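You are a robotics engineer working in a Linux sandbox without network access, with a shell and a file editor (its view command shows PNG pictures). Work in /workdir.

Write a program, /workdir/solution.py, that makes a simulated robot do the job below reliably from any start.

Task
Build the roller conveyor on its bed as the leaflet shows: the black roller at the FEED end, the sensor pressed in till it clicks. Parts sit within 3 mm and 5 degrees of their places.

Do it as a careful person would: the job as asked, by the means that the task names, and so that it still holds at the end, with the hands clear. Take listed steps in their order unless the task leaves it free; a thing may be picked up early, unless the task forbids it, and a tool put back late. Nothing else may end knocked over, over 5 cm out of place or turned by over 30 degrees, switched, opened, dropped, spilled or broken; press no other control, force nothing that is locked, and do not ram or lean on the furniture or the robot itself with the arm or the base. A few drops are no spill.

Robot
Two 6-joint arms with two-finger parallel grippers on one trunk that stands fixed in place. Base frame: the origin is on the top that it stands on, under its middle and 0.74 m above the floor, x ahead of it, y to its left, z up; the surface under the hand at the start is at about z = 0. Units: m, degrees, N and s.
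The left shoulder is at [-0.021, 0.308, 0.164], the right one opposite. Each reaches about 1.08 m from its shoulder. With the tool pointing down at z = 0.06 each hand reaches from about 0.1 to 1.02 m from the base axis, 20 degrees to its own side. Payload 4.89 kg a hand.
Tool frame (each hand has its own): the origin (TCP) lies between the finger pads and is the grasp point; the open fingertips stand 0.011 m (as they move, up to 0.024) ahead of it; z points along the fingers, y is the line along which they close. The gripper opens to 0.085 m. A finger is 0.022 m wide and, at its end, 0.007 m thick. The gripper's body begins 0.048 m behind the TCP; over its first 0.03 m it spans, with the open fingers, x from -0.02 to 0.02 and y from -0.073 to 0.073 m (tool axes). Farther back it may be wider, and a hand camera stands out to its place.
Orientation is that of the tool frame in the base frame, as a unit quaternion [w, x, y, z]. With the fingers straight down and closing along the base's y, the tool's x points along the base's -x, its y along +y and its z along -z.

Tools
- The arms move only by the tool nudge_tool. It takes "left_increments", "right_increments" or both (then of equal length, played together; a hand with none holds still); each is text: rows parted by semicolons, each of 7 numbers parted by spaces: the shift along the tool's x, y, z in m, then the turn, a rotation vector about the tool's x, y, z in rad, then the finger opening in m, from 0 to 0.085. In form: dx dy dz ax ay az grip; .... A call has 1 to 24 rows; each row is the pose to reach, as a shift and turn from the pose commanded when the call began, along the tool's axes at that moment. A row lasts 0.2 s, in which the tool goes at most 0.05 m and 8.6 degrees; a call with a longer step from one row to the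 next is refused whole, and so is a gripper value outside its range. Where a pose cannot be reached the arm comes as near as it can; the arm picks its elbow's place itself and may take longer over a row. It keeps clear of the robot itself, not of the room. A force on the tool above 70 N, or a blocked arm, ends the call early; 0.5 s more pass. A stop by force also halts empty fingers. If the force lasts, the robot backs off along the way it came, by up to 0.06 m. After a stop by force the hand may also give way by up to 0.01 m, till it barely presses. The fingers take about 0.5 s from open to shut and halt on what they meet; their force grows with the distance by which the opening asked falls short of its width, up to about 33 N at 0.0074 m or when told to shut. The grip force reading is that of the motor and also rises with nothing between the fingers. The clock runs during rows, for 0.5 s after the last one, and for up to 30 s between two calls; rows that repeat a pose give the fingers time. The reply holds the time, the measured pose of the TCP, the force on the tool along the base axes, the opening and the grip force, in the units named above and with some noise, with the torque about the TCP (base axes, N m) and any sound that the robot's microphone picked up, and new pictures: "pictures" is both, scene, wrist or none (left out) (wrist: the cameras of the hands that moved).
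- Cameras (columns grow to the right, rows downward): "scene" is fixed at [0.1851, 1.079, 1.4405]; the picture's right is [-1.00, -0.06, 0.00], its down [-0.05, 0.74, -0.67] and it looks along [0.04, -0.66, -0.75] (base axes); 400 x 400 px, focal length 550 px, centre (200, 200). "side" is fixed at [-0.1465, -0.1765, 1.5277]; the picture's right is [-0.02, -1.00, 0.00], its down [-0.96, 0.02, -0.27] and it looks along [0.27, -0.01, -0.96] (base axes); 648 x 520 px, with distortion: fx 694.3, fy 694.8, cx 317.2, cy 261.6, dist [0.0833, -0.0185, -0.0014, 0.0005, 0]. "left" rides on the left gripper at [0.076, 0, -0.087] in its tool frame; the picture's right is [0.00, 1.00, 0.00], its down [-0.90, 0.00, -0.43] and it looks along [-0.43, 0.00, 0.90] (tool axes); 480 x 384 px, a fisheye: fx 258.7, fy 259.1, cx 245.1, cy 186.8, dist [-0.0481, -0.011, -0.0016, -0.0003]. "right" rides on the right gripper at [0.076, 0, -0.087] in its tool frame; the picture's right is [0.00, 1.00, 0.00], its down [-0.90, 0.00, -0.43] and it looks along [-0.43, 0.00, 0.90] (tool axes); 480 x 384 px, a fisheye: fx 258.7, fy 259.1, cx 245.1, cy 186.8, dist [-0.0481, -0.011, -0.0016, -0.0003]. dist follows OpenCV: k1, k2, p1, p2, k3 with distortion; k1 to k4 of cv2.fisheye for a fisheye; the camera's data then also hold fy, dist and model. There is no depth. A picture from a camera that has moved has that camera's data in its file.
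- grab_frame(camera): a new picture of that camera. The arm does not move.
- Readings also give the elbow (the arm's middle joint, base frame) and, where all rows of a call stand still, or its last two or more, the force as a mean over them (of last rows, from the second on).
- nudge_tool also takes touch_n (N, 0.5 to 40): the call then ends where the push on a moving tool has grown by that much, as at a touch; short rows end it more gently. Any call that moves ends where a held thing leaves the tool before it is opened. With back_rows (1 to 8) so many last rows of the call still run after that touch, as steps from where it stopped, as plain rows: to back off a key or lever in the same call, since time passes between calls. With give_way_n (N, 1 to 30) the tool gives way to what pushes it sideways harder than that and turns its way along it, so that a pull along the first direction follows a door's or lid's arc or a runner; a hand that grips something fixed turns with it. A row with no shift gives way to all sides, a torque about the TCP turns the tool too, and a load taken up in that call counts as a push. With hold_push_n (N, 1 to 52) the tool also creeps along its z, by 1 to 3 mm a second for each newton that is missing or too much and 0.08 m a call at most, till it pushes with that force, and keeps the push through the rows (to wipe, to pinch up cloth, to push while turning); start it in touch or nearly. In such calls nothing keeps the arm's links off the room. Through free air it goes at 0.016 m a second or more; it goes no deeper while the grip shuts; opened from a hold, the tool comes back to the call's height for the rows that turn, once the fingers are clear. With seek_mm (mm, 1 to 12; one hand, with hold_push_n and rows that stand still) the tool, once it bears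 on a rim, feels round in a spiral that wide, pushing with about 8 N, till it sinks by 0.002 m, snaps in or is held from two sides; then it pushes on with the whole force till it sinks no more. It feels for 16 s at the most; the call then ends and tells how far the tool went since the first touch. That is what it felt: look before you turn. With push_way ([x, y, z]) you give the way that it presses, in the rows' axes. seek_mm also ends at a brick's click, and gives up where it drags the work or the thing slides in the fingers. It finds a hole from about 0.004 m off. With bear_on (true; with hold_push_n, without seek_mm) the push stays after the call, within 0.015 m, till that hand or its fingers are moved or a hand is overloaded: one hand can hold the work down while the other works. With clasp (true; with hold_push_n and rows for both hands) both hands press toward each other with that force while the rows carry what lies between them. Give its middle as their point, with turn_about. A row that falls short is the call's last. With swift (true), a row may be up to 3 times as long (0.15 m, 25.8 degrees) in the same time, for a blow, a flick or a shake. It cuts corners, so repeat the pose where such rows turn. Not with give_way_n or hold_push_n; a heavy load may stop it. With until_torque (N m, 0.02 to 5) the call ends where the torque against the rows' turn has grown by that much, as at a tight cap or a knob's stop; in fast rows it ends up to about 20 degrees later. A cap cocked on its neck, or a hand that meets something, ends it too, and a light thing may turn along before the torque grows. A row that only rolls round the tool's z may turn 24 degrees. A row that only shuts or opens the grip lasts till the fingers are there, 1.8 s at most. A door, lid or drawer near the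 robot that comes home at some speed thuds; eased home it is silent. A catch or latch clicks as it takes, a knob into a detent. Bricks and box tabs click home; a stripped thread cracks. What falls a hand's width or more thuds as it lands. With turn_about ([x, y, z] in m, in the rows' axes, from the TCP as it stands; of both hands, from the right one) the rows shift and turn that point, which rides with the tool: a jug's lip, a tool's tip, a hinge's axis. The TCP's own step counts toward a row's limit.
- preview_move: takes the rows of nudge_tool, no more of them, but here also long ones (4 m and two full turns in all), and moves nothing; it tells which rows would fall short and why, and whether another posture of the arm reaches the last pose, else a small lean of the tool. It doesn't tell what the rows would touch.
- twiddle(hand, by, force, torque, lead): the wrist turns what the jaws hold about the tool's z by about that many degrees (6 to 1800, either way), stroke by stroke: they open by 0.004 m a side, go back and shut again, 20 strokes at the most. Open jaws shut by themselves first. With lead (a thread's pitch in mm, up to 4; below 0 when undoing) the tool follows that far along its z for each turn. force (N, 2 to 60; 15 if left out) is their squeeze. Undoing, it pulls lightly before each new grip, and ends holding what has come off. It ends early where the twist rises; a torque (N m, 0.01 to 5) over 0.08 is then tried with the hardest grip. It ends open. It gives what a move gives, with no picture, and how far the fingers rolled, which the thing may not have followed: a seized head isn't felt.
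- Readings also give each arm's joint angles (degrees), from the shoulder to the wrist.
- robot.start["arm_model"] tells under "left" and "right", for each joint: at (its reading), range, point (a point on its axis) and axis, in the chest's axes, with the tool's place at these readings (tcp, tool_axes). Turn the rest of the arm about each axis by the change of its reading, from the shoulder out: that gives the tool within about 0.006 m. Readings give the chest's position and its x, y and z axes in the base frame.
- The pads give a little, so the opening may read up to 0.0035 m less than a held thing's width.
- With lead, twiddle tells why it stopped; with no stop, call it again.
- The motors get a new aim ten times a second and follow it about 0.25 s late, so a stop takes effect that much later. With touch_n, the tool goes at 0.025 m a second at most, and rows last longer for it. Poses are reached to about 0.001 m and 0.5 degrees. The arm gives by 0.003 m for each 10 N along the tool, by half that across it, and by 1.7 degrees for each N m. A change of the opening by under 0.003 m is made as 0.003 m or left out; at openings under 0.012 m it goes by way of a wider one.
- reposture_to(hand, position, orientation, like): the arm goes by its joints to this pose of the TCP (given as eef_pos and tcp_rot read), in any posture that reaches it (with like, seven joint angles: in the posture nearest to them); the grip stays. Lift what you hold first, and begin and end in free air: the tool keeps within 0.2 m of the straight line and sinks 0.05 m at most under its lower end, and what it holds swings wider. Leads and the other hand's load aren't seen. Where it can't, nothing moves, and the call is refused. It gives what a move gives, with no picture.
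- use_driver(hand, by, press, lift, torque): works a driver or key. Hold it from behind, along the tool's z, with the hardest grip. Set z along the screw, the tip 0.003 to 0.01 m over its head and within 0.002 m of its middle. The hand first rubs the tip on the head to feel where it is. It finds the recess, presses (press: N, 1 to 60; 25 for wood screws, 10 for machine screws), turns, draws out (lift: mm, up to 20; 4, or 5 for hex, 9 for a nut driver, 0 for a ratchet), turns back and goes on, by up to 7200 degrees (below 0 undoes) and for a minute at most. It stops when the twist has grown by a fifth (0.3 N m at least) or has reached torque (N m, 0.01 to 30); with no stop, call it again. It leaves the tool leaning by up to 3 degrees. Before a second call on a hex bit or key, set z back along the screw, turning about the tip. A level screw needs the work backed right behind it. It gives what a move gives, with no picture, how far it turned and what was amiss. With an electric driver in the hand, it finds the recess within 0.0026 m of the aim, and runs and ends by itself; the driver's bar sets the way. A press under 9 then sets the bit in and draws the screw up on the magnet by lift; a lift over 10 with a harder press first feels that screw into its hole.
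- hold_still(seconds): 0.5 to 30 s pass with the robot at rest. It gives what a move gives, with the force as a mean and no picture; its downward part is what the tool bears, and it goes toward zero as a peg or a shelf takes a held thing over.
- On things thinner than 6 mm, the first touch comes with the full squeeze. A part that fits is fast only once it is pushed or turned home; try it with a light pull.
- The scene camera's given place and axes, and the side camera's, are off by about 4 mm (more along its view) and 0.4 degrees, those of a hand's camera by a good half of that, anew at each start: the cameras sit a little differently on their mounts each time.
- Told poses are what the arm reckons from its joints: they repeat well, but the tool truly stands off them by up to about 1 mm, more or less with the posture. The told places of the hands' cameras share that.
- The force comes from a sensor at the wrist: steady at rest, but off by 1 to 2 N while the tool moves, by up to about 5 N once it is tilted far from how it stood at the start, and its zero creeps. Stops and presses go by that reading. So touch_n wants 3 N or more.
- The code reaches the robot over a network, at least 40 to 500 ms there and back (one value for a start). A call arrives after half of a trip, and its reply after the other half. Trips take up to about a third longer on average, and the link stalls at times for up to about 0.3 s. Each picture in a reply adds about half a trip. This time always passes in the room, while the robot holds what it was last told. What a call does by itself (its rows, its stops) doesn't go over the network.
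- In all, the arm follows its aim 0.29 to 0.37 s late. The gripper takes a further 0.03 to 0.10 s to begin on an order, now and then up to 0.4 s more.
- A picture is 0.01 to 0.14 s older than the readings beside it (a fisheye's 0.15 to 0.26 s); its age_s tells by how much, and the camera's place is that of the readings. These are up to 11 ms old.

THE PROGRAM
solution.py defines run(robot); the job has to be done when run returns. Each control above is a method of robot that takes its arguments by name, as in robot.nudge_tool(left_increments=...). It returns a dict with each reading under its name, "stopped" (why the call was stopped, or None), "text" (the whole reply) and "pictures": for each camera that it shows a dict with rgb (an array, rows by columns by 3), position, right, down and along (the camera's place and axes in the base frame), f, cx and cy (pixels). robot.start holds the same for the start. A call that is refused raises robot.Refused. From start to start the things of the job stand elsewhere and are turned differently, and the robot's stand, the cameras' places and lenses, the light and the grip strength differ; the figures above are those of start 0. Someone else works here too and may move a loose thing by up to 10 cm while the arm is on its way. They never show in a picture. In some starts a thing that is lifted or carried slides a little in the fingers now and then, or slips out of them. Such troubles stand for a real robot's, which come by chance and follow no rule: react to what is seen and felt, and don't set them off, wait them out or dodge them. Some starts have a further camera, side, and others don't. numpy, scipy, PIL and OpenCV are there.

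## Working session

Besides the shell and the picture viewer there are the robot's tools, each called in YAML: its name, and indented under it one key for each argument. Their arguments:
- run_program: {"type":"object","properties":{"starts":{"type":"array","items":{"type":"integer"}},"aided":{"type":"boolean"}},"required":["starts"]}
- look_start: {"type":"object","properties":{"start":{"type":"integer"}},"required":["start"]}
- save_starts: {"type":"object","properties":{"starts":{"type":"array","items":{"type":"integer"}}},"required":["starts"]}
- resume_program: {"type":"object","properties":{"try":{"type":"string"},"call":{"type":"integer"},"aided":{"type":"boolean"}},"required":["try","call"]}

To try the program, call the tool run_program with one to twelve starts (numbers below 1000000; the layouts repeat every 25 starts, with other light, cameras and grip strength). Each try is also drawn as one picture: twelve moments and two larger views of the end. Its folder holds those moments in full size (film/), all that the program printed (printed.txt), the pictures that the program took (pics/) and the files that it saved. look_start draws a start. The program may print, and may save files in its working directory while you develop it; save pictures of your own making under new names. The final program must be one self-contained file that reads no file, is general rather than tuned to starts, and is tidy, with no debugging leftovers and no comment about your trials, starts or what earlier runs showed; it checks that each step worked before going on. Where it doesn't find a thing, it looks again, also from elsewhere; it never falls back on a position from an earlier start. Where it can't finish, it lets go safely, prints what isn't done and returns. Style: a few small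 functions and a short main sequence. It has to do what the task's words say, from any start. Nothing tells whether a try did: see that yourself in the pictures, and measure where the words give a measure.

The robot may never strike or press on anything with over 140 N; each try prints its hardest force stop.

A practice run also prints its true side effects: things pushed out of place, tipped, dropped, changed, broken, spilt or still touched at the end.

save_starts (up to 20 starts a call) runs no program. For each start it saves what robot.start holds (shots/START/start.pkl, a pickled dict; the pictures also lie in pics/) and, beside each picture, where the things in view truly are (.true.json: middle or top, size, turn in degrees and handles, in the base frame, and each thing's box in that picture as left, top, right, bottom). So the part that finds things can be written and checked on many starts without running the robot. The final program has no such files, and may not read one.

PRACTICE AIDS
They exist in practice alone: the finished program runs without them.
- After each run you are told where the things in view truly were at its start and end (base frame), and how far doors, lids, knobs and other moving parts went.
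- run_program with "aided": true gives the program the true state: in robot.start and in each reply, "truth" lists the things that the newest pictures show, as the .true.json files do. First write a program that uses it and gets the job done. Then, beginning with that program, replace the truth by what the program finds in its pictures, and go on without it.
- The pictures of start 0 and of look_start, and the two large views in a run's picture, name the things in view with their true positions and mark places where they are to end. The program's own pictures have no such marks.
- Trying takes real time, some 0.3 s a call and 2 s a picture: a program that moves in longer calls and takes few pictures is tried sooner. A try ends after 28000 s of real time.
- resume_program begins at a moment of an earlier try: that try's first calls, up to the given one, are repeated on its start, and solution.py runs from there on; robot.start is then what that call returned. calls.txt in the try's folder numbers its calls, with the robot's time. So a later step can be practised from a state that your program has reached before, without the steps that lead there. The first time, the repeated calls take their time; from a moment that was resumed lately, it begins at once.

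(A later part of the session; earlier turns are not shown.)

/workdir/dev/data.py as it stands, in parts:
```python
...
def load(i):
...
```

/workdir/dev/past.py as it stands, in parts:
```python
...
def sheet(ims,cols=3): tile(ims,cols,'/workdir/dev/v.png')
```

```bash
cd /workdir && cat src/f_*.py src/g_*.py src/h_*.py
```

```text
from e_vision import *


# ---------------------------------------------------------------- the workplace

KIT = {FRAME: 2, RAIL: 2, END_STOP: 1, ARCH: 1, BLACK_ROLLER: 1, SENSOR: 1, SILVER_ROLLER: 5}
TABLE = blocks((-1000, 1500, -1500, 1500, -100, 0))
WALLS = blocks((410, 900, -1500, 1500, 0, 2000), (-1000, 900, -1200, -730, 0, 2000))
UNSEEN_ROOM = blocks((-500, 900, -1000, 1200, -50, 50), (560, 700, -600, 400, 0, 220),
                     (680, 900, -1000, 1200, 0, 1500), (-500, 900, -900, -640, 0, 1500))
TENT = blocks((-210, 210, 0, 300, -40, 0)).at(SHEET) + blocks((-210, 210, 120, 195, 0, 230))
HOME = 0.3
PARKS = {HOME: 0, 0.7: 0.2, 1.2: 0.3, 2.0: 0.6, -0.5: 1.5}  # headings for an idle arm, and their costs
STATIONS = (0.45, 0.38), (0.52, 0.33), (0.42, 0.42)


class Cell:
    """The two arms, their pictures, and where everything was last seen."""

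    def __init__(self, robot):
        self.robot = robot
        self.arms = left, right = Arm(robot, "left"), Arm(robot, "right")
        left.other, right.other = right, left
        self.views, self.loose, self.placed = [], [], []
        self.bed = self.leaflet = None
        self.bare_spots, self.fallen, self.tried = [], set(), []

    def things(self, but=None):
        """The solids of everything on the table."""
        return TENT.at(self.leaflet.pose).grown(0.01) + joined(
            thing.solids for thing in [self.bed, *self.loose, *self.placed] if thing is not but)

    def obstacles(self, but=None, floor=0.0):
        if self.leaflet is None:
            return UNSEEN_ROOM
        return TABLE.grown(floor) + WALLS.at(shift(*self.bed.pose[:2, 3])) + self.things(but)

    def go(self, arm, goal, then=()):
        """Travels to a pose, well above the parts' low wooden holders; tells whether there was a way."""
        held = arm.other.load.solids.at(arm.other.pose) if arm.other.load else Solids()
        return arm.travel(goal, self.obstacles(floor=HOLDER_HEIGHT) + held, then)

    def snap(self, arm):
        picture = self.robot.grab_frame(camera=arm.side)["pictures"][arm.side]
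        self.views.append(View(picture, arm, (arm.body() + arm.other.body() + MAST).grown(0.001)))
        return self.views[-1]

    def heard(self, *words):
        return any(word in sound for word in words for arm in self.arms for sound in arm.sounds)

    def settle(self, part):
        """Counts a part as placed; once all of its kind are, any that still seem loose were mistaken."""
        self.placed.append(part)
        if sum(other.kind is part.kind for other in self.placed) == KIT[part.kind]:
            self.loose = [other for other in self.loose if other.kind is not part.kind]

    def parks(self, arm):
        """The headings at which there is room to park an arm, each with its body there."""
        postures = [park_posture(arm, heading) for heading in PARKS]
        free = arm.gaps(postures, self.obstacles(), WIDE_OPEN)[1]
        return {heading: arm.body(posture) for heading, posture, gap in zip(PARKS, postures, free) if gap > 0.01}

    def park(self, arm, heading=HOME):
        """Takes an arm up and out of the way; tells whether there was a way."""
        goal = arm.tool(park_posture(arm, heading))
        return pose_error(arm.pose, goal)[0] < 0.01 or self.go(arm, goal)

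    def survey(self, height, ahead):
        """Pictures of the whole table, from two stations for each arm."""
        inner, outer = sorted(self.arms, key=lambda arm: abs(arm.pose[1, 3]))
        views = []
        for arm, y in (outer, 0.48), (inner, 0.16), (inner, 0.48), (outer, 0.16):
            for reach in 0.21, -0.09:
                if self.go(arm, arm.aimed((ahead, y * arm.mirror, height), (ahead + reach, y * arm.mirror, 0))):
                    views.append(self.snap(arm))
        return views

    def calibrate(self, arm):
        """Measures how the camera really sits on its mount, and its white, from several rolls over the bed."""
        self.park(arm.other)
        posture = arm.solve(shift(*self.bed.pose[:2, 3], 0.19) @ turn("y", 180), strict=False)
        for roll in -2.3, -0.8, 0.8, 2.3:
            if self.go(arm, arm.tool([*posture[:5], roll])):
                self.snap(arm)
        views = [view for view in self.views if view.arm is arm]
        bed = shift(*self.bed.pose[:2, 3]) @ turn("z", heading_of(self.bed.pose))
        state, support, _ = fit_edges(
            BED, views, lambda state, view: inverse(view.tool @ arm.mount @ twist(state[6:])) @ bed @ twist(state[:6]),
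            [0.01, 0.01, 1e-6, 1e-6, 1e-6, 0.05, 0.003, 0.003, 0.004, 0.005, 0.005, 0.005],
            reaches=(8, 6, 4, 3, 2, 1.5, 1.5, 1.5))
        if support < 0.5:
            raise Setback(f"the {arm.side} camera cannot be checked on the bed")
        arm.camera_error, self.bed.pose = twist(state[6:]), bed @ twist(state[:6])
        bare = apply(self.bed.pose, np.linspace((-0.06, 0, 0.012), (0.06, 0, 0.012), 30))
        arm.white = np.median([sample(view.image, view.pixels(bare)) for view in views[-3:]], axis=(0, 1))
        for view in views:
            view.evidence.clear()

    def explore(self):
        """Finds the bed, the leaflet and the parts."""
        for arm in self.arms:
            arm.glide(shift(z=max(0.36 - arm.pose[2, 3], 0.001)) @ arm.pose)
        for station in STATIONS:
            self.survey(*station)
            beds = find(BED, 1, self.views, (0.05, 0.6, -0.6, 0.6))
            leaflets = find(LEAFLET, 1, self.views, (0.25, 0.8, -0.7, 0.7))
            if beds and leaflets:
                self.bed, self.leaflet = beds[0], leaflets[0]
                break
        else:
            raise Setback("the bed and the leaflet are not in sight")
        self.loose = find(ARCH, 1, self.views, self.table_area())
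        for arm in sorted(self.arms, key=lambda arm: abs(arm.pose[1, 3])):
            self.calibrate(arm)
        self.loose = []
        for kind, count in KIT.items():
            self.loose += find(kind, count, self.views, self.table_area(), self.things() + self.bed.solids.grown(0.015))
        self.bare_spots = [part.middle for part in self.loose if part.kind in (SENSOR, RAIL)]

    def table_area(self):
        x, y = self.bed.pose[:2, 3]
        return x - 0.36, x + 0.42, y - 0.72, y + 0.72

    def look_at(self, point, count=2, distance=0.13, facing=None):
        """Close pictures of a point, from directions well apart."""
        views = []
        for arm in sorted(self.arms, key=lambda arm: abs(np.linalg.norm(arm.shoulder - point) - 0.42)):
            aims = [shift(*point) @ turn("z", yaw) @ turn(axis, tilt) @ turn("y", 180) @ shift(-0.03, 0, -distance)
                    for yaw in range(0, 360, 45) for axis, tilt in
                    (("y", 0), ("y", -25), ("y", 20), ("x", 30), ("x", -30), ("y", -45))]
            aims = [(aim, arm.solve(aim)) for aim in aims if arm.solve(aim) is not None]
            if aims:
                self.park(arm.other)
                own, free = arm.gaps([posture for _, posture in aims], self.obstacles(), arm.opening,
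                                     other=arm.other.body())
                blockers = arm.other.body() + arm.foot + MAST + self.things().grown(-0.004).above(point[2] + 0.03)
                aims = [(aim, posture) for (aim, posture), gap in zip(aims, np.minimum(own, free))
                        if gap > 0.02 and not blockers.hides((aim @ arm.mount)[:3, 3], point[None])[0]]
            for _ in range(5):
                if len(views) < count and aims:
                    def cost(entry):
                        eye = (entry[0] @ arm.mount)[:3, 3]
                        apart = min([np.linalg.norm(eye - view.pose[:3, 3]) for view in views] + [0.14])
                        if facing is not None:
                            apart = 0.5 * unit(eye - point) @ facing
                        return lean(entry[0]) / 40 + np.abs(entry[1] - arm.posture).max() / 4 - apart / 0.04
                    aims.sort(key=cost)
                    if self.go(arm, aims.pop(0)[0]):
                        views.append(self.snap(arm))
            if len(views) == count:
                break
        return views


def park_posture(arm, heading):
    return np.array([heading * arm.mirror, -0.25, 1.6, 0, 0, 0])
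from f_cell import *


# ---------------------------------------------------------------- choosing a grasp

STANDOFF = 0.045
HEADROOM = 0.012
LIFT = 0.006    # more headroom after a pick
SLIDE = 0.025   # and over a seat, as a part may have slid in the fingers
AS_IT_IS = [np.eye(4)]


@dataclass
class Transfer:
    """How one arm takes a part from one place to another."""
    arm: Arm
    grasp: np.ndarray    # the tool in the part's axes
    twin: np.ndarray     # the part in its new place's axes
    width: float
    opening: float       # of the fingers, on the way in
    release: float       # and on the way out
    park: float          # the heading of the other arm meanwhile

    def resembles(self, other):
        distance, angle = pose_error(self.grasp, other.grasp)
        return self.arm is other.arm and distance < 0.012 and angle < 20 and pose_error(self.twin, other.twin)[1] < 50


def rolled_up(part):
    """The turns about a roller's own axis at which it may be taken; for other parts, no turn."""
    if part.kind.solids is not ROLLER_SHAPE:
        return AS_IT_IS
    upright = np.degrees(np.arctan2(-part.pose[2, 1], part.pose[2, 2]))
    return [turn("x", upright + roll) for roll in (0, -15, 15, -30, 30, -45, 45)]


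def strain(posture):
    """A cost for a far-turned wrist, and for an elbow that is stretched or folded."""
    return abs(posture[5]) / 8 + abs(posture[2] - 2) ** 2 / 2


def clearance(arm, tool, rise, obstacles, width):
    """The widest safe opening at a tool pose, the postures on the ways in and out, and a cost; or None."""
    tools = [tool, tool @ shift(z=-0.015), tool @ shift(z=-STANDOFF), shift(z=rise / 2) @ tool, shift(z=rise) @ tool]
    postures = [arm.solve(pose) for pose in tools]
    if any(posture is None for posture in postures):
        return None
    for spare, need in (0.022, 0.002), (0.012, 0.002), (0.007, 0.001), (0.0045, -0.0005):
        own, free = arm.gaps(postures, obstacles, width + spare)
        if own.min() < -0.01 or free.min() < -0.012:
            return None
        if own.min() > 0.006 and free[:3].min() > need:
            return width + spare, postures, 0.4 * ramp(free[:3].min(), 0.003, 0)
    return None


def crowding(own):
    """A cost for coming so near the robot itself that it may refuse."""
    return 3 * ramp(own.min(), 0.028, 0.012)


def parking(arm, postures, opening, parks):
    """A cost, and the heading at which the other arm stands clearest of some postures."""
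    costs = {None: np.inf}
    for park, body in parks.items():
        own = arm.gaps(postures, Solids(), opening, other=body)[0]
        costs[park] = PARKS[park] + crowding(own) if own.min() > 0.006 else np.inf
        if crowding(own) == 0:
            break
    return min(costs.values()), min(costs, key=costs.get)


def transfers(cell, part, place, twins, arms):
    """The workable ways to carry a part to a place, about the best first."""
    options = []
    for (cost, grasp, width), roll in itertools.product(part.kind.grasps, rolled_up(part)):
        start = part.pose @ roll @ grasp
        for arm in arms if lean(start) < 62 else ():
            first = arm.solve(start)
            for twin in twins if first is not None else ():
                end = place @ twin @ grasp
                last = arm.solve(end) if lean(end) < 92 else None
                if last is not None:
                    effort = cost + lean(start) / 25 + lean(end) / 35 + strain(first) + strain(last)
                    options.append((effort, arm, grasp, roll, twin, width))
    around, rise, ready = cell.obstacles(but=part), part.kind.entry + HEADROOM, []
    at_start, parks = around + part.solids + part.footing, {arm: cell.parks(arm.other) for arm in arms}
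    for cost, arm, grasp, roll, twin, width in sorted(options, key=lambda option: option[0]):
        while ready and ready[0][0] < cost:
            yield ready.pop(0)[1]
        start = clearance(arm, part.pose @ roll @ grasp, rise, at_start, width)
        end = start and clearance(arm, place @ twin @ grasp, rise, around + part.kind.solids.at(place @ twin), width)
        risk, park = parking(arm, start[1] + end[1], start[0], parks[arm]) if end else (np.inf, None)
        if risk < np.inf:
            transfer = Transfer(arm, roll @ grasp, twin @ inverse(roll), width, start[0], end[0], park)
            bisect.insort(ready, (cost + start[2] + end[2] + risk, transfer), key=lambda entry: entry[0])
    yield from (transfer for _, transfer in ready)


def passable(cell, part, place, transfer):
    """Whether the part, once lifted, has a clear way to above its new place."""
    arm, rise = transfer.arm, part.kind.entry + HEADROOM
    return any(arm.paths(arm.solve(shift(z=rise + LIFT) @ part.pose @ transfer.grasp),
                         arm.solve(shift(z=rise + SLIDE) @ place @ transfer.twin @ transfer.grasp),
                         cell.obstacles(but=part, floor=HOLDER_HEIGHT), transfer.width,
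                         part.kind.solids.at(inverse(transfer.grasp)),
                         arm.other.body(park_posture(arm.other, transfer.park))))


def unlike(transfers, known, count):
    """Up to so many transfers that resemble none of the known ones, to which they are added."""
    for transfer in itertools.islice((new for new in transfers if not any(map(new.resembles, known))), count):
        known.append(transfer)
        yield transfer


def ways(cell, part, place, tried):
    """The transfers to a place that differ from those tried, and for which the way is clear."""
    options = unlike(transfers(cell, part, place, part.kind.twins, cell.arms), tried, 16)
    return (transfer for transfer in options if passable(cell, part, place, transfer))


def stopovers(cell, part, seat):
    """Transfers that put a part down on the bare table, so that it can go to its seat from there; and where."""
    kind = part.kind
    spots = [spot for spot in cell.bare_spots if cell.things(but=part).distance(spot) > kind.length / 2 + 0.03]
    spots.sort(key=lambda spot: np.linalg.norm(spot - cell.bed.middle - [0.07, 0, 0]))
    for (rest, _), yaw, spot in itertools.product(kind.rests[::-1], (180, 135, 225, 90, 270, 45, 315, 0), spots):
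        turned = Thing(kind, turn("z", yaw) @ rest)
        stand = shift(*(spot - turned.middle)[:2], -turned.lowest) @ turned.pose
        if any(ways(cell, Thing(kind, stand), seat, [])):
            yield from ((transfer, stand @ transfer.twin) for transfer in ways(cell, part, stand, []))


def meeting(cell, kind, give, take):
    """A pose in the air, low and if possible not over the bed, at which two hands can both hold a part; or None."""
    options = []
    for yaw, roll in itertools.product(range(0, 360, 30), (-60, -40, -20, 20, 40, 60)):
        tilted = turn("z", yaw) @ turn("x", roll)
        if max(lean(tilted @ give.grasp), lean(tilted @ take.grasp)) < 75:
            for spot in itertools.product((0.2, 0.28, 0.36, 0.44), np.linspace(-0.3, 0.3, 7), (0.11, 0.17, 0.24)):
                pose = shift(*spot) @ tilted
                postures = [hold.arm.solve(pose @ hold.grasp @ shift(z=-back))
                            for hold in (give, take) for back in (0, STANDOFF)]
                if all(posture is not None for posture in postures):
                    over_bed = ramp(cell.bed.solids.distance(np.array(spot) * [1, 1, 0]), 0.12, 0)
                    options.append((sum(map(strain, postures)) / 2 + 12 * spot[2] + 2 * over_bed, pose, postures))
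    obstacles = cell.obstacles(floor=HOLDER_HEIGHT)
    for _, pose, postures in sorted(options, key=lambda option: option[0]):
        gaps = (hold.arm.gaps(mine, obstacles, hold.opening, other=other.arm.solids(theirs, other.opening))
                for hold, mine, other, theirs in ((give, postures[:2], take, postures[2]),
                                                  (take, postures[2:], give, postures[0])))
        if (obstacles + MAST).distance(apply(pose, kind.core)).min() > 0.035 and all(np.min(gap) > 0.02 for gap in gaps):
            return pose
    return None


def handovers(cell, part, seat):
    """For a long part that lies the wrong way up: one hand's grasp, the other's, and where they meet."""
    kind = part.kind
    for giver in sorted(cell.arms, key=lambda arm: abs(np.linalg.norm(arm.shoulder - part.middle) - 0.42)):
        takes = [take for twin in kind.twins
                 for take in unlike(transfers(cell, Thing(kind, seat @ twin), seat, [twin], [giver.other]), [], 12)]
        for give in unlike(transfers(cell, part, part.pose, AS_IT_IS, [giver]), cell.tried, 4):
            hand = (hand_solids(give.opening) + finger_solids(give.opening)).at(give.grasp)
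            apart = [take for take in takes
                     if hand.distance(apply(take.grasp, hand_points(take.opening)[0])).min() > ARM_MARGIN + 0.028]
            for take in sorted(apart, key=lambda take: abs(take.grasp[0, 3]) / 0.04 + lean(take.grasp) / 20)[:3]:
                pose = meeting(cell, kind, give, take)
                if pose is not None:
                    yield give, take, pose
                    break
from g_plan import *


# ---------------------------------------------------------------- finding a loose part

def around(point, reach):
    return point[0] - reach, point[0] + reach, point[1] - reach, point[1] + reach


def confirmed(thing, view, screens):
    """Whether a view shows the thing where it is thought to be."""
    support = refit(thing, [view], screens, spread=[1e-5] * 6, reaches=(2,)).support
    share = colour_share(thing, [view], screens)
    log(f"    confirm {thing.kind.name} support {support:.2f} share {share:.2f}")  # dev
    return support > (0.15 if thing.kind is SILVER_ROLLER else 0.35) and share > thing.kind.least_share


def best_lookalike(part, screens):
    """The part in that one of its similar poses which its pictures bear out best."""
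    middle = shift(*part.kind.core.mean(0))
    fits = [refit(Thing(part.kind, part.pose @ middle @ twin @ inverse(middle)), part.views, screens,
                  spread=(0.005, 0.005, 0.003, 0.04, 0.04, 0.3), reaches=(10, 8, 6, 4, 3, 2, 1.5, 1.5))
            for twin in part.kind.lookalikes]
    log("    lookalikes", [round(float(fit.support), 2) for fit in [part, *fits]])  # dev
    return max([part, *fits], key=lambda fit: fit.support)


def look_round(cell, guess, distance):
    """The parts of a guess's kind that new pictures from that distance show, the nearest to it first."""
    spot = guess.middle
    views = cell.look_at(spot, distance=distance)
    kin = joined(part.solids for part in cell.placed + cell.loose if part.kind is guess.kind and part is not guess)
    found = find(guess.kind, 2, views, around(spot, 0.2 + distance / 3), cell.things(but=guess), kin.grown(MM),
                 guess.kind in cell.fallen) if views else []
    log("    look", guess.kind.name, np.round(spot, 3), round(distance, 2), len(views),  # dev
        [(np.round(part.middle, 4).tolist(), round(float(part.support), 2)) for part in found])  # dev
    return sorted(found, key=lambda part: np.linalg.norm(part.middle - spot))


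def inspect(cell, guess):
    """Measures a part from close by, and follows it up if it has moved. None if it is gone."""
    for _ in range(3):
        found = look_round(cell, guess, 0.11 + guess.kind.length / 3)
        if found and np.linalg.norm(found[0].middle - guess.middle) < 0.045:
            cell.loose += found[1:]
            return best_lookalike(found[0], cell.things(but=guess))
        found = found or look_round(cell, guess, 0.3)
        if not found:
            return None
        guess.pose = found[0].pose
    return None


def redness(pose, view):
    """How red the middle of the sensor's top face looks, or None where the view does not show it."""
    points = apply(pose, [(x, y, 0.015) for x in (-0.002, 0, 0.002) for y in (-0.002, 0, 0.002)])
    pixels = view.pixels(points)
    if unit(view.pose[:3, 3] - points[4]) @ pose[:3, 2] < 0.3 or sample(view.clear, pixels).min() < 1:
        return None
    return sample(view.shows("red"), pixels).mean()


def find_dot(cell, sensor):
    """Turns the sensor's pose so that its z axis points to the end with the red dot."""
    ends, reds = [sensor.pose, sensor.pose @ turn("x", 180)], []
    for end in ends:
        if end[2, 2] > -0.5 and all(redness(end, view) is None for view in sensor.views):
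            sensor.views = sensor.views + cell.look_at(sensor.middle, 1, facing=unit(end[:3, 2] + 1.2 * UP))
        seen = [red for red in (redness(end, view) for view in sensor.views) if red is not None]
        reds.append(max(seen, default=0.2))
        log("    dot", seen)  # dev
        if reds[-1] > 0.4:
            break
    if max(reds) < 0.15 or min(reds) == max(reds) == 0.2:
        raise Setback("the sensor's red dot is not in sight")
    sensor.pose = ends[np.argmax(reds)]


def search_spots(cell, start):
    """Spots all over the table, the nearest to a start first."""
    x0, x1, y0, y1 = cell.table_area()
    spots = itertools.product(np.linspace(x0 + 0.15, x1 - 0.17, 3), np.linspace(y0 + 0.17, y1 - 0.1, 6), [0])
    return sorted(spots, key=lambda spot: np.linalg.norm(spot - start))


def loose_parts(cell, kind):
    """The loose parts of a kind, each freshly measured; when none is known, the table is searched."""
    guesses = [part for part in cell.loose if part.kind is kind]
    spots = search_spots(cell, (guesses or [cell.bed])[0].middle)
    while guesses or spots and not any(part.kind is kind for part in cell.loose):
        if not guesses:
            guesses = look_round(cell, Thing(kind, shift(*spots.pop(0))), 0.27)
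            cell.loose += guesses
            continue
        guess = guesses.pop(0)
        part = inspect(cell, guess)
        cell.loose.remove(guess)
        if part:
            cell.loose.insert(0, part)
            if kind is SENSOR:
                find_dot(cell, part)
            yield part
```

```bash
cd /workdir && cat src/i_*.py src/j_*.py; cat dev/t30.py dev/past.py dev/sub.py dev/brief.py dev/wrapper.py dev/build.py
```

```text
from h_find import *


# ---------------------------------------------------------------- picking and seating

PADS = shift(z=0.012)
LEVEL = (0.0015, 0.0015, 1e-4, 5e-4, 5e-4, 0.005)


def fall_angle(tool):
    """Degrees, about the closing axis, from the fingers' direction to the way a load would slide."""
    return np.degrees(np.arctan2(-tool[2, 0], -tool[2, 2]))


def fit_load(load, view, fall, drop=0.0, pitch=0.0, reaches=(4, 3, 2, 1.5)):
    """The load, in the tool's axes, fitted to a view from the same hand after a slide between the pads."""
    axes = PADS @ turn("y", fall)
    rest = shift(z=drop) @ turn("y", pitch) @ inverse(axes) @ load.pose
    state, support, evidence = fit_edges(
        load.kind, [view], lambda state, view: inverse(view.pose) @ view.tool @ axes @ twist(state) @ rest,
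        (0.0004, 0.0004, 0.001, 0.005, 0.01, 0.008), reaches=reaches)
    return Thing(load.kind, axes @ twist(state) @ rest, support, [view], evidence)


def measure_load(cell, arm):
    """Finds, in a new picture, where the load sits in the fingers; the less change that takes, the likelier."""
    view, load = cell.snap(arm), arm.load
    falls = [fall_angle(arm.pose)]
    falls += [fall for fall in (fall_angle(last.tool) for last in load.views) if abs(fall - falls[0]) > 20]

    def merit(entry):
        fall, fit = entry
        slide = offset(PADS @ turn("y", fall), fit.pose @ inverse(load.pose) @ PADS @ turn("y", fall))
        doubt = (0.06 * ramp(np.linalg.norm(slide[:3]), 0.0005, 0.003) + 0.1 * ramp(-slide[2], 0.001, 0.004)
                 + 0.1 * ramp(abs(slide[4]), 0.01, 0.05))
        return (fit.evidence + 50) * (1 - doubt)

    fits = [(fall, fit_load(load, view, fall, drop * MM, pitch, (5, 3, 2)))
            for fall in falls for drop in range(-3, 43, 3) for pitch in (0, -3, 3, -7, 7, -12, 12, -18, 18)]
    fits = [(fall, fit_load(fit, view, fall, reaches=(3, 2, 1.5))) for fall, fit in sorted(fits, key=merit)[-8:]]
    arm.load = max((falls[0], fit_load(load, view, falls[0])), *fits, key=merit)[1]
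    log("    in hand", show(PADS, arm.load.pose @ inverse(load.pose) @ PADS),  # dev
        f"support {arm.load.support:.2f} evidence {arm.load.evidence:.0f}")  # dev
    return view


def grip(cell, part, transfer):
    """From just short of the part: checks that it is still there, and closes the fingers on it."""
    arm, view, screens = transfer.arm, cell.snap(transfer.arm), cell.things(but=part)
    seen = refit(part, [view, *part.views], screens, spread=(0.003, 0.003, 0.002, 0.03, 0.03, 0.04))
    log("    hover", show(part.pose, seen.pose), f"support {seen.support:.2f}")  # dev
    if not confirmed(seen, view, screens):
        raise Setback(f"the {part.kind.name} is no longer where it was seen")
    part.pose = seen.pose
    grasp = part.pose @ transfer.grasp
    if not arm.glide(grasp @ shift(z=-0.03), touch_n=6):
        arm.glide(grasp, stride=0.005, touch_n=6)
    log("    down", show(grasp, arm.pose), arm.force)  # dev
    if offset(arm.pose, grasp)[2] < 0.004:
        arm.set_grip(0)
    log("    grip", arm.opening, show(grasp, arm.pose), arm.force)  # dev
    if not transfer.width - 0.004 < arm.opening < transfer.width + 0.002:
        let_go(arm, transfer.opening)
        cell.fallen.add(part.kind)
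        raise Setback(f"the fingers did not get hold of the {part.kind.name}")
    miss = offset(arm.pose, grasp)
    arm.load, arm.held = Thing(part.kind, shift(miss[0], 0, miss[2]) @ inverse(transfer.grasp)), arm.opening
    arm.origin = part.pose


def approach(cell, part, transfer):
    """Brings the open hand to just short of its grasp; tells whether there was a way."""
    grasp = part.pose @ transfer.grasp
    transfer.arm.set_grip(transfer.opening)
    return cell.go(transfer.arm, grasp @ shift(z=-STANDOFF), then=[grasp])


def fetch(cell, part, transfer):
    """Takes up a loose part and measures it in the fingers; tells whether there was a way to it."""
    arm = transfer.arm
    log(f"  {arm.side} lean {lean(part.pose @ transfer.grasp):.0f}", transfer.opening, transfer.release, transfer.park,  # dev
        np.round(transfer.grasp[:3, 3], 3))  # dev
    if not cell.park(arm.other, transfer.park) or not approach(cell, part, transfer):
        return False
    grip(cell, part, transfer)
    cell.loose.remove(part)
    for hand in cell.arms:
        hand.sounds.clear()
    arm.glide(shift(z=part.kind.entry + HEADROOM + LIFT) @ arm.pose, stride=0.008)
    measure_load(cell, arm)
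    return True


def let_go(arm, opening):
    arm.load = None
    arm.set_grip(opening)
    arm.glide(arm.pose @ shift(z=-STANDOFF), stride=0.015)


def hand_over(cell, give, take, pose):
    """Carries the load to a pose in the air, where the other hand takes it."""
    giver, taker = give.arm, take.arm
    if not cell.go(giver, pose @ inverse(giver.load.pose)):
        raise Setback("there is no way to the handover")
    view = measure_load(cell, giver)
    part = Thing(giver.load.kind, giver.pose @ giver.load.pose, views=[view])
    if not approach(cell, part, take):
        raise Setback("the other hand finds no way to the handover")
    grip(cell, part, take)
    taker.origin = None
    let_go(giver, give.opening)
    cell.park(giver, take.park)
    measure_load(cell, taker)


def lower(arm, goal):
    """Lowers the load into its seat, feeling round if it bears on a rim; tells whether it got there."""
    entry = arm.load.kind.entry
    arm.glide(shift(z=entry + HEADROOM + SLIDE) @ goal)
    if not arm.glide(shift(z=entry + 0.004) @ goal, stride=0.004, touch_n=6):
        arm.glide(shift(z=-0.003) @ goal, stride=0.002, touch_n=6)
    log("    lowered", np.round((arm.pose[:3, 3] - goal[:3, 3]) * 1000, 1), arm.force)  # dev
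    if arm.pose[2, 3] > goal[2, 3] + 0.003:
        arm.press(10)
        log("    pressed", np.round((arm.pose[:3, 3] - goal[:3, 3]) * 1000, 1), arm.force)  # dev
    if goal[2, 3] + 0.65 * entry < arm.pose[2, 3] < goal[2, 3] + entry + 0.004:
        arm.press(10, seek_mm=4)
        log("    sought", np.round((arm.pose[:3, 3] - goal[:3, 3]) * 1000, 1), arm.force, pose_error(arm.pose, goal)[1])  # dev
    return arm.pose[2, 3] < goal[2, 3] + 0.65 * entry


def realign(cell, views, screens=Solids()):
    """Corrects the pose of the bed, with all that stands on it, from some views."""
    things = [cell.bed, *cell.placed]
    screens = screens + joined(part.solids for part in cell.loose)
    seen = refit(Thing(Group(things), np.eye(4)), views, screens, LEVEL, reaches=(6, 4, 3, 2, 1.5))
    log("    bed", show(cell.bed.pose, seen.pose @ cell.bed.pose), f"{seen.support:.2f}")  # dev
    if seen.support > 0.55:
        for thing in things:
            thing.pose = seen.pose @ thing.pose


def seat_load(cell, step, arm, twin):
    """Carries the load to its seat and sets it in."""
    kind, rise = step.kind, step.kind.entry + HEADROOM + SLIDE
    for _ in range(4):
        goal = step.seat(cell) @ twin @ inverse(arm.load.pose)
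        if not cell.go(arm, shift(z=rise) @ goal, then=[goal]):
            break
        realign(cell, [measure_load(cell, arm)], arm.load.solids.at(arm.pose))
        goal = step.seat(cell) @ twin @ inverse(arm.load.pose)
        if lower(arm, goal):
            return
        arm.glide(shift(z=goal[2, 3] + rise - arm.pose[2, 3]) @ arm.pose, stride=0.006)
    raise Setback(f"the {kind.name} does not go into its seat")


def put_down(cell, arm, pose):
    """Sets the load down at a pose, or else straight below the hand, and lets go of it."""
    kind = arm.load.kind
    goal = pose is not None and pose @ inverse(arm.load.pose)
    if pose is not None and cell.go(arm, shift(z=kind.entry + HEADROOM + SLIDE) @ goal, then=[goal]):
        measure_load(cell, arm)
        lower(arm, pose @ inverse(arm.load.pose))
    else:
        arm.glide(shift(z=-Thing(kind, arm.pose @ arm.load.pose).lowest - 0.003) @ arm.pose, stride=0.003, touch_n=4)
    cell.fallen.add(kind)
    cell.loose.insert(0, Thing(kind, arm.pose @ arm.load.pose))
    let_go(arm, arm.held + 0.012)


def is_at(cell, part, views):
    """Whether the views show a part within tolerance of its pose."""
    seen = refit(part, views, cell.things(but=part), spread=(0.0015, 0.0015, 0.001, 0.01, 0.01, 0.01))
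    error = np.linalg.norm(apply(seen.pose, part.kind.core) - apply(part.pose, part.kind.core), axis=1).max()
    log("    placed", part.kind.name, show(part.pose, seen.pose), f"{error * 1000:.1f} support {seen.support:.2f}")  # dev
    return seen.support > 0.5 and error < 0.0035


def check_seated(cell, step, arm, twin):
    """Looks at a part that was let go of; it counts as placed only if it is seen in its seat."""
    part = Thing(step.kind, step.seat(cell) @ twin)
    for look in (lambda: [cell.snap(arm)]), (lambda: cell.look_at(part.middle, distance=0.18)):
        views = look()
        realign(cell, views, part.solids)
        part.pose = step.seat(cell) @ twin
        if is_at(cell, part, views):
            cell.settle(refit(part, views, cell.things(), np.divide(LEVEL, 3), reaches=(3, 2, 1.5)))
            return
    cell.loose.insert(0, part)
    raise Setback(f"the {step.kind.name} is not in its seat")


def press_home(cell, sensor):
    """Bears on the sensor's top with closed fingers, harder and harder, until it clicks."""
    top = shift(*apply(sensor.pose, (0, 0, 0.015)))
    tools = [(arm, top @ turn("z", heading_of(sensor.pose) + yaw) @ turn("y", 180) @ shift(z=-fingertip(0)))
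             for arm in cell.arms for yaw in (0, 90, 180, 270)]
    tools = [(arm, tool) for arm, tool in tools if arm.solve(tool) is not None]
    for arm, tool in sorted(tools, key=lambda entry: strain(entry[0].solve(entry[1]))):
        cell.park(arm.other)
        if cell.go(arm, shift(z=0.03) @ tool, then=[tool]):
            arm.set_grip(0)
            arm.glide(shift(z=-0.004) @ tool, stride=0.003, touch_n=5)
            for force in 15, 22, 29, 36, 43:
                if not cell.heard("snap", "click"):
                    arm.press(force)
            arm.glide(shift(z=STANDOFF) @ tool, stride=0.008)
            break
    if not cell.heard("snap", "click"):
        raise Setback("the sensor has not clicked")
from i_hands import *


# ---------------------------------------------------------------- the job

ATTEMPTS = 10


@dataclass
class Step:
    """A part and its seat: a place on the bed, or on the parts that some earlier steps set."""
    kind: Kind
    place: np.ndarray
    on: tuple = ()

    def seat(self, cell):
        drifts = [cell.placed[index].middle - Thing(STEPS[index].kind, cell.bed.pose @ STEPS[index].place).middle
                  for index in self.on]
        return shift(*np.mean(drifts or [np.zeros(3)], axis=0)) @ cell.bed.pose @ self.place


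STEPS = ([Step(FRAME, shift(0, y, 0.012)) for y in (0.04, -0.04)]
         + [Step(BLACK_ROLLER if x == NOTCHES[0] else SILVER_ROLLER, shift(x * MM, 0, 0.051) @ turn("z", 90), (0, 1))
            for x in NOTCHES]
         + [Step(RAIL, shift(0, y, 0.062), (index,)) for index, y in enumerate((0.04, -0.04))]
         + [Step(END_STOP, shift(0.145, 0, 0.012)), Step(ARCH, shift(0.04, 0, 0.012)),
            Step(SENSOR, shift(0.04, 0, 0.135), (11,))])


def deliver(cell, step, transfer):
    seat_load(cell, step, transfer.arm, transfer.twin)
    let_go(transfer.arm, transfer.release)
    check_seated(cell, step, transfer.arm, transfer.twin)


def has_landed(cell, step, part):
    """Whether a part lies in its seat already, as after a slip just above it."""
    for twin in step.kind.twins:
        seated = Thing(step.kind, step.seat(cell) @ twin)
        if seated.solids.distance(apply(part.pose, step.kind.core)).max() < 0.001:
            cell.loose.remove(part)
            cell.settle(seated)
            return True
    return False


def install(cell, step):
    """One attempt to bring a part to its seat: directly, or turned over by way of the other hand or the table."""
    for part in loose_parts(cell, step.kind):
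        seat = step.seat(cell)
        if has_landed(cell, step, part):
            return None
        for transfer in ways(cell, part, seat, cell.tried):
            if fetch(cell, part, transfer):
                return deliver(cell, step, transfer)
        if step.kind in (FRAME, RAIL):
            for give, take, pose in handovers(cell, part, seat):
                log("  handover", np.round(pose[:3, 3], 2), np.round(take.grasp[:3, 3], 3))  # dev
                if fetch(cell, part, give):
                    hand_over(cell, give, take, pose)
                    return deliver(cell, step, take)
        else:
            for transfer, pose in stopovers(cell, part, seat):
                log("  stopover", np.round(pose[:3, 3], 2), round(pose[2, 2], 1))  # dev
                if fetch(cell, part, transfer):
                    put_down(cell, transfer.arm, pose)
                    cell.tried.clear()
                    raise Setback(f"the {step.kind.name} had to be set down, to be taken anew")
    cell.tried.clear()
    raise Setback(f"no {step.kind.name} can be taken to its seat")


def recover(cell):
    """Empties the hands after a setback; a part that fell will be looked for under the hand."""
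    for arm in cell.arms:
        try:
            if arm.load and not arm.lost_load:
                put_down(cell, arm, arm.origin)
        except Setback as setback:
            print(f"Setback: {setback}.")
        if arm.lost_load:
            kind, (x, y, _) = arm.load.kind, apply(arm.pose, arm.load.middle)
            cell.loose.insert(0, Thing(kind, shift(x, y, 0.02) @ shift(*-kind.core.mean(0))))
            cell.fallen.add(kind)
            cell.tried.clear()
            let_go(arm, arm.held + 0.012)


def persist(cell, action, *arguments):
    """Tries an action again after each setback, a few times."""
    cell.tried.clear()
    for attempt in range(ATTEMPTS):
        try:
            return action(cell, *arguments)
        except Setback as setback:
            print(f"Setback: {setback}.")
            recover(cell)
            if attempt == ATTEMPTS - 1 or any(arm.load for arm in cell.arms):
                raise


def misplaced(cell):
    """The names of the parts that a last look does not show in their seats."""
    doubtful = list(cell.placed)
    for x in -0.08, 0.08, 0:
        if doubtful:
            views = cell.look_at(apply(cell.bed.pose, (x, 0, 0.05)), distance=0.22)
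            realign(cell, views)
            doubtful = [part for part in doubtful if not is_at(cell, part, views)]
    return [part.kind.name for part in doubtful]


def stand_clear(cell):
    """Puts down whatever is still held, and takes both hands away from the work."""
    for action, *arguments in (recover,), *((Cell.park, arm) for arm in cell.arms):
        try:
            action(cell, *arguments)
        except (Setback, cell.robot.Refused) as trouble:
            print(f"While standing clear: {trouble}.")


def run(robot):
    cell = Cell(robot)
    try:
        cell.explore()
        log([(t.kind.name, np.round(t.middle, 3).tolist(), round(float(t.support), 2)) for t in cell.loose])  # dev
        for step in STEPS:
            log(step.kind.name)  # dev
            persist(cell, install, step)
        persist(cell, press_home, cell.placed[-1])
        wrong = misplaced(cell)
        print(f"Not seen in place: {', '.join(wrong)}." if wrong else "The conveyor is built and the sensor has clicked.")
    except (Setback, robot.Refused) as trouble:
        left = [step.kind.name for step in STEPS[len(cell.placed):]] + ["the sensor's click"]
        print(f"Stopped: {trouble}. Not done: {', '.join(left)}.")
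    stand_clear(cell)
# reruns measure_load on recorded views; overlays of the weakest
from past import *
import glob,os,collections,i_hands,time
out=[]; i_hands.log=lambda *a:out.append(a)
res=[]
runs=sorted(sum([glob.glob(f'/workdir/runs/{a}*') for a in sys.argv[2:]],[]))
for d in runs:
    run=os.path.basename(d); P=Past(run); last=None
    for k in P.keys:
        s=P.S[k]
        if run=='021_start33' and k>340: continue
        if s['caller']!='measure_load': last=None
        if s['caller']=='measure_load':
            c,arm,v=P.at(k); c.snap=lambda arm:v
            if last is not None: arm.load=last
            measure_load(c,arm); last=arm.load
            t=Thing(arm.load.kind,arm.pose@arm.load.pose)
            res.append((float(arm.load.support),arm.load.kind.name,run,k,out[-1][1],overlay([t],v,f'{run[2:]} {arm.load.support:.2f}',size=300),out[-1][2][13:],arm.load.pose.copy()))
res.sort(key=lambda r:r[0])
for r in res:
    if r[0]<0.55 or max(map(abs,r[4]))>2.5: print(round(r[0],2),*r[1:5],r[6])
pickle.dump(res,open(f'/tmp/res{sys.argv[1]}.pkl','wb'))
"""Past(run).at(k) -> (cell, arm, view) as they were at the snap of call k"""
import sys,pickle; sys.path[:0]=['/workdir/dev','/workdir/src']
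from j_job import *
from view import tile
KINDS={k.name:k for k in [*KIT,BED,LEAFLET]}
def thing(t): return t and Thing(KINDS[t[0]],t[1].copy(),t[2])
class Past:
    def __init__(s,run):
        s.start,s.calls=pickle.load(open(f'/workdir/runs/{run}/rec.pkl','rb')); s.S=pickle.load(open(f'/workdir/runs/{run}/states.pkl','rb'))
        s.cell=Cell(s); s.keys=[k for k in s.S if k!='cal']
        for a in s.cell.arms: a.camera_error,a.white=s.S['cal'][a.side]
    def at(s,k):
        c,d=s.cell,s.S[k]
        for a in c.arms: p,a.opening,l=d['arms'][a.side]; a.pose=p; a.load=thing(l)
        c.loose=[thing(t) for t in d['loose']]; c.placed=[thing(t) for t in d['placed']]; c.bed=thing(d['bed']); c.leaflet=thing(d['leaflet'])
        arm=[a for a in c.arms if a.side==d['side']][0]; pic=s.calls[k-1][2]['pictures'][arm.side]
        v=View(pic,arm,(arm.body()+arm.other.body()+MAST).grown(0.001)); v.k=k
        return c,arm,v
def overlay(things,v,label='',screens=Solids(),size=480,zoom=True):
    px=[v.pixels(apply(t.pose,visible_edges(t.kind,v,inverse(v.pose)@t.pose,screens)[0])) for t in things]
    allpx=np.concatenate(px) if px and zoom else np.zeros((0,2))
    if not len(allpx): allpx=np.array([[15,15.],[465,369]])
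    lo,hi=allpx.min(0),allpx.max(0); c=(lo+hi)/2; z=size/max((hi-lo).max()+30,90)
    A=np.array([[-z,0,size/2+z*c[0]],[0,-z,size/2+z*c[1]]])
    im=cv2.warpAffine(np.uint8(np.clip(v.image/v.arm.white*170,0,255)),A,(size,size),flags=cv2.INTER_CUBIC)
    for p,col in zip(px,itertools.cycle([(0,255,0),(255,0,255),(255,255,0),(0,255,255)])):
        for u,w in p@A[:,:2].T+A[:,2]: cv2.circle(im,(int(round(u)),int(round(w))),1,col,-1)
    cv2.putText(im,f'{v.k} {label}',(4,16),0,0.5,(255,255,0),1); return im
def sheet(ims,cols=3): tile(ims,cols,'/workdir/dev/v.png')
def sub(p,*pairs):
    p='/workdir/src/'+p; s=open(p).read()
    for a,b in pairs:
        assert s.count(a)==1,(p,a,s.count(a))
        s=s.replace(a,b)
    open(p,'w').write(s)
def between(p,first,last,new):
    """replace from the text first up to (not including) the text last (None: the end)"""
    p='/workdir/src/'+p; s=open(p).read()
    a=s.index(first); b=len(s) if last is None else s.index(last,a+1)
    open(p,'w').write(s[:a]+new+s[b:])
"""brief.py RUN...: the notable lines of a run's print"""
import sys,re,glob
for run in sys.argv[1:]:
  for d in sorted(glob.glob(f'/workdir/runs/{run}*')):
    print('==',d.split('/')[-1]); step=''; k=''
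    for l in open(d+'/printed.txt'):
        ks=re.findall(r'#(\d+)',l); k=ks[-1] if ks else k
        l=re.sub(r' +#\d+','',l).rstrip(); t=l.strip()
        if re.fullmatch(r'(side frame|black roller|silver roller|guide rail|end stop|sensor arch|sensor)',t): step=t; continue
        nums=[float(x) for x in re.findall(r'-?\d+\.\d*',t)]
        keep=True
        if t.startswith('in hand'): keep=max(map(abs,nums[:6]))>1.5 or nums[6]<0.55
        elif t.startswith('hover'): keep=max(map(abs,nums[:6]))>2.5
        elif t.startswith('bed'): keep=max(map(abs,nums[:6]))>1.6 or nums[6]<0.6
        elif t.startswith('placed'): keep=nums[6]>2.6 or nums[7]<0.55
        elif t.startswith('lowered'): keep=abs(nums[2])>2.5
        elif t.startswith('confirm'): keep=nums[0]<0.5
        elif t.startswith('down'): keep=max(map(abs,nums[:3]))>1.5
        elif t.startswith('look '): keep='[]' in t
        elif t.startswith(('grip','lookalikes','dot','[(','left lean','right lean')): keep=False
        if keep: print(f'{k} [{step[:8]}]',t[:170])
import sys; sys.path[:0]=['/workdir/dev','/workdir/src']
import j_job, rec
def run(robot):
    r=rec.Recorder(robot)
    try: j_job.run(r)
    finally: r.save()
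"""build.py [final]: concatenates src into solution.py (final) or restores the dev wrapper"""
import re,sys,shutil
ORDER='a_geometry c_arm b_parts d_motion e_vision f_cell g_plan h_find i_hands j_job'.split()
def text():
    out=[]
    for name in ORDER:
        lines=[l for l in open(f'/workdir/src/{name}.py').read().split('\n') if not re.match(r'from [a-z]_\w+ import \*',l) and not l.endswith('# dev')]
        out.append('\n'.join(lines).strip('\n'))
    s='\n\n\n'.join(out)+'\n'
    return re.sub(r'\n{4,}','\n\n\n',s)
if __name__=='__main__':
    if sys.argv[1:]==['final']:
        s=text(); compile(s,'solution.py','exec'); open('/workdir/solution.py','w').write(s); print(len(s.split('\n')),'lines')
    else: shutil.copy('/workdir/dev/wrapper.py','/workdir/solution.py'); print('wrapper')
```

```bash
cd /workdir/dev && ls /tmp/res*.pkl; cat > t31.py <<'E'
import sys,pickle; from past import *
res=sum([pickle.load(open(f'/tmp/res{t}.pkl','rb')) for t in sys.argv[1].split(',')],[])
sel=[r for r in res if abs(r[4][4])>float(sys.argv[2])]
print(len(res),len(sel))
for r in sel: print(round(r[0],2),*r[1:5],r[6])
sheet([r[5] for r in sel[:15]],5)
E
python t31.py a,b 2
```

```text
/tmp/resa.pkl
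/tmp/resb.pkl
223 39
0.0 silver roller 021_start33 265 [-1.4, -0.0, -2.6, 0.0, 18.0, -0.0] evidence 0
0.45 silver roller 021_start28 302 [-0.1, 0.4, -0.8, -0.1, 2.9, 0.3] evidence 30
0.5 silver roller 021_start32 256 [0.0, 0.3, -0.8, 0.0, 2.8, -0.2] evidence 66
0.56 end stop 021_start32 341 [-0.5, 0.5, 27.0, -0.1, 17.7, 0.2] evidence 41
0.59 silver roller 021_start32 260 [0.1, -0.2, -0.2, -0.0, -3.2, 0.0] evidence 63
0.61 silver roller 021_start28 224 [-0.5, 0.3, -1.0, -0.0, 2.7, 0.3] evidence 69
0.63 silver roller 021_start33 269 [1.1, 0.2, 2.0, 0.0, 18.3, 0.1] evidence 30
0.72 silver roller 021_start28 306 [-0.0, -0.0, 0.0, 0.0, -2.9, -0.2] evidence 84
0.72 end stop 021_start28 391 [-0.0, 0.1, 21.1, 0.1, 12.2, 0.0] evidence 69
0.73 black roller 021_start33 130 [0.0, 0.1, 1.0, -0.1, 2.6, -0.2] evidence 60
0.77 sensor arch 021_start32 369 [-0.1, -0.0, 0.4, 0.0, 2.7, 0.2] evidence 272
1.0 sensor 021_start32 399 [-3.8, 0.0, 1.4, 0.0, -2.5, -0.0] evidence 59
1.0 guide rail 021_start39 320 [0.1, 0.1, -0.1, -0.1, 3.1, 0.2] evidence 270
1.0 sensor 021_start39 433 [-0.8, 0.1, -0.2, -0.1, 3.0, 0.1] evidence 77
0.3 silver roller 020_start28 279 [0.0, -0.1, 0.1, 0.0, -18.0, -0.1] evidence -3
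0.46 guide rail 020_start46 397 [-0.1, 0.2, 0.2, -0.0, -12.3, 0.1] evidence 186
0.49 end stop 020_start46 432 [-0.0, -0.5, -0.5, 0.1, -12.3, -0.3] evidence 18
0.55 guide rail 020_start28 312 [-0.3, 0.6, -0.2, 0.0, 3.1, 0.0] evidence 193
0.58 end stop 020_start28 572 [4.1, 0.5, 7.6, 0.1, 11.9, 0.3] evidence 82
0.6 end stop 020_start46 429 [-0.5, -0.0, 27.0, 0.0, 17.8, 0.0] evidence 40
0.62 end stop 020_start28 475 [0.1, 0.3, 9.9, -0.0, 18.5, 0.2] evidence 58
0.62 silver roller 019_start28 251 [-0.3, 0.2, -1.2, -0.0, 2.7, -0.1] evidence 53
0.64 silver roller 020_start28 160 [-0.3, 0.3, 2.1, -0.0, -3.1, 0.2] evidence 80
0.64 silver roller 020_start28 283 [-0.1, 0.5, -0.1, -0.1, 18.3, 0.1] evidence 47
0.65 silver roller 019_start26 187 [-0.3, 0.3, 1.5, -0.0, -3.5, 0.2] evidence 69
0.72 silver roller 019_start28 199 [-0.4, 0.5, -4.0, -0.0, 3.1, 0.1] evidence 66
0.73 silver roller 019_start26 241 [-0.3, -0.0, -1.1, 0.0, 2.6, -0.2] evidence 73
0.75 silver roller 019_start26 183 [-0.5, 0.1, -1.2, -0.0, 2.6, -0.0] evidence 82
0.76 silver roller 020_start28 193 [-0.1, 0.5, -0.5, -0.1, -2.7, 0.3] evidence 123
0.77 silver roller 019_start26 213 [-0.1, 0.2, -1.0, -0.0, 2.5, 0.2] evidence 87
0.79 silver roller 019_start26 333 [-0.4, 0.1, -0.7, -0.0, 2.8, -0.1] evidence 141
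0.81 silver roller 020_start46 150 [-0.1, -0.2, -1.0, 0.0, 2.4, -0.2] evidence 105
0.81 sensor 019_start26 481 [-0.9, -0.0, -0.1, 0.0, 2.6, 0.0] evidence 50
0.81 sensor 020_start46 486 [-0.1, 0.1, 0.2, -0.0, -3.1, 0.0] evidence 46
0.86 guide rail 019_start26 388 [-0.0, -0.0, -0.1, 0.4, -12.2, -0.8] evidence 161
0.86 sensor arch 019_start26 443 [-0.4, -0.1, 0.5, -0.0, 2.8, 0.2] evidence 262
0.87 sensor arch 020_start46 460 [-0.1, 0.0, -0.2, -0.0, 2.5, 0.0] evidence 252
0.94 end stop 020_start28 501 [0.8, 0.6, 15.3, -0.0, -6.5, 0.3] evidence 55
1.0 sensor 020_start46 489 [-0.3, 0.1, -0.7, -0.0, 2.5, 0.1] evidence 75
```

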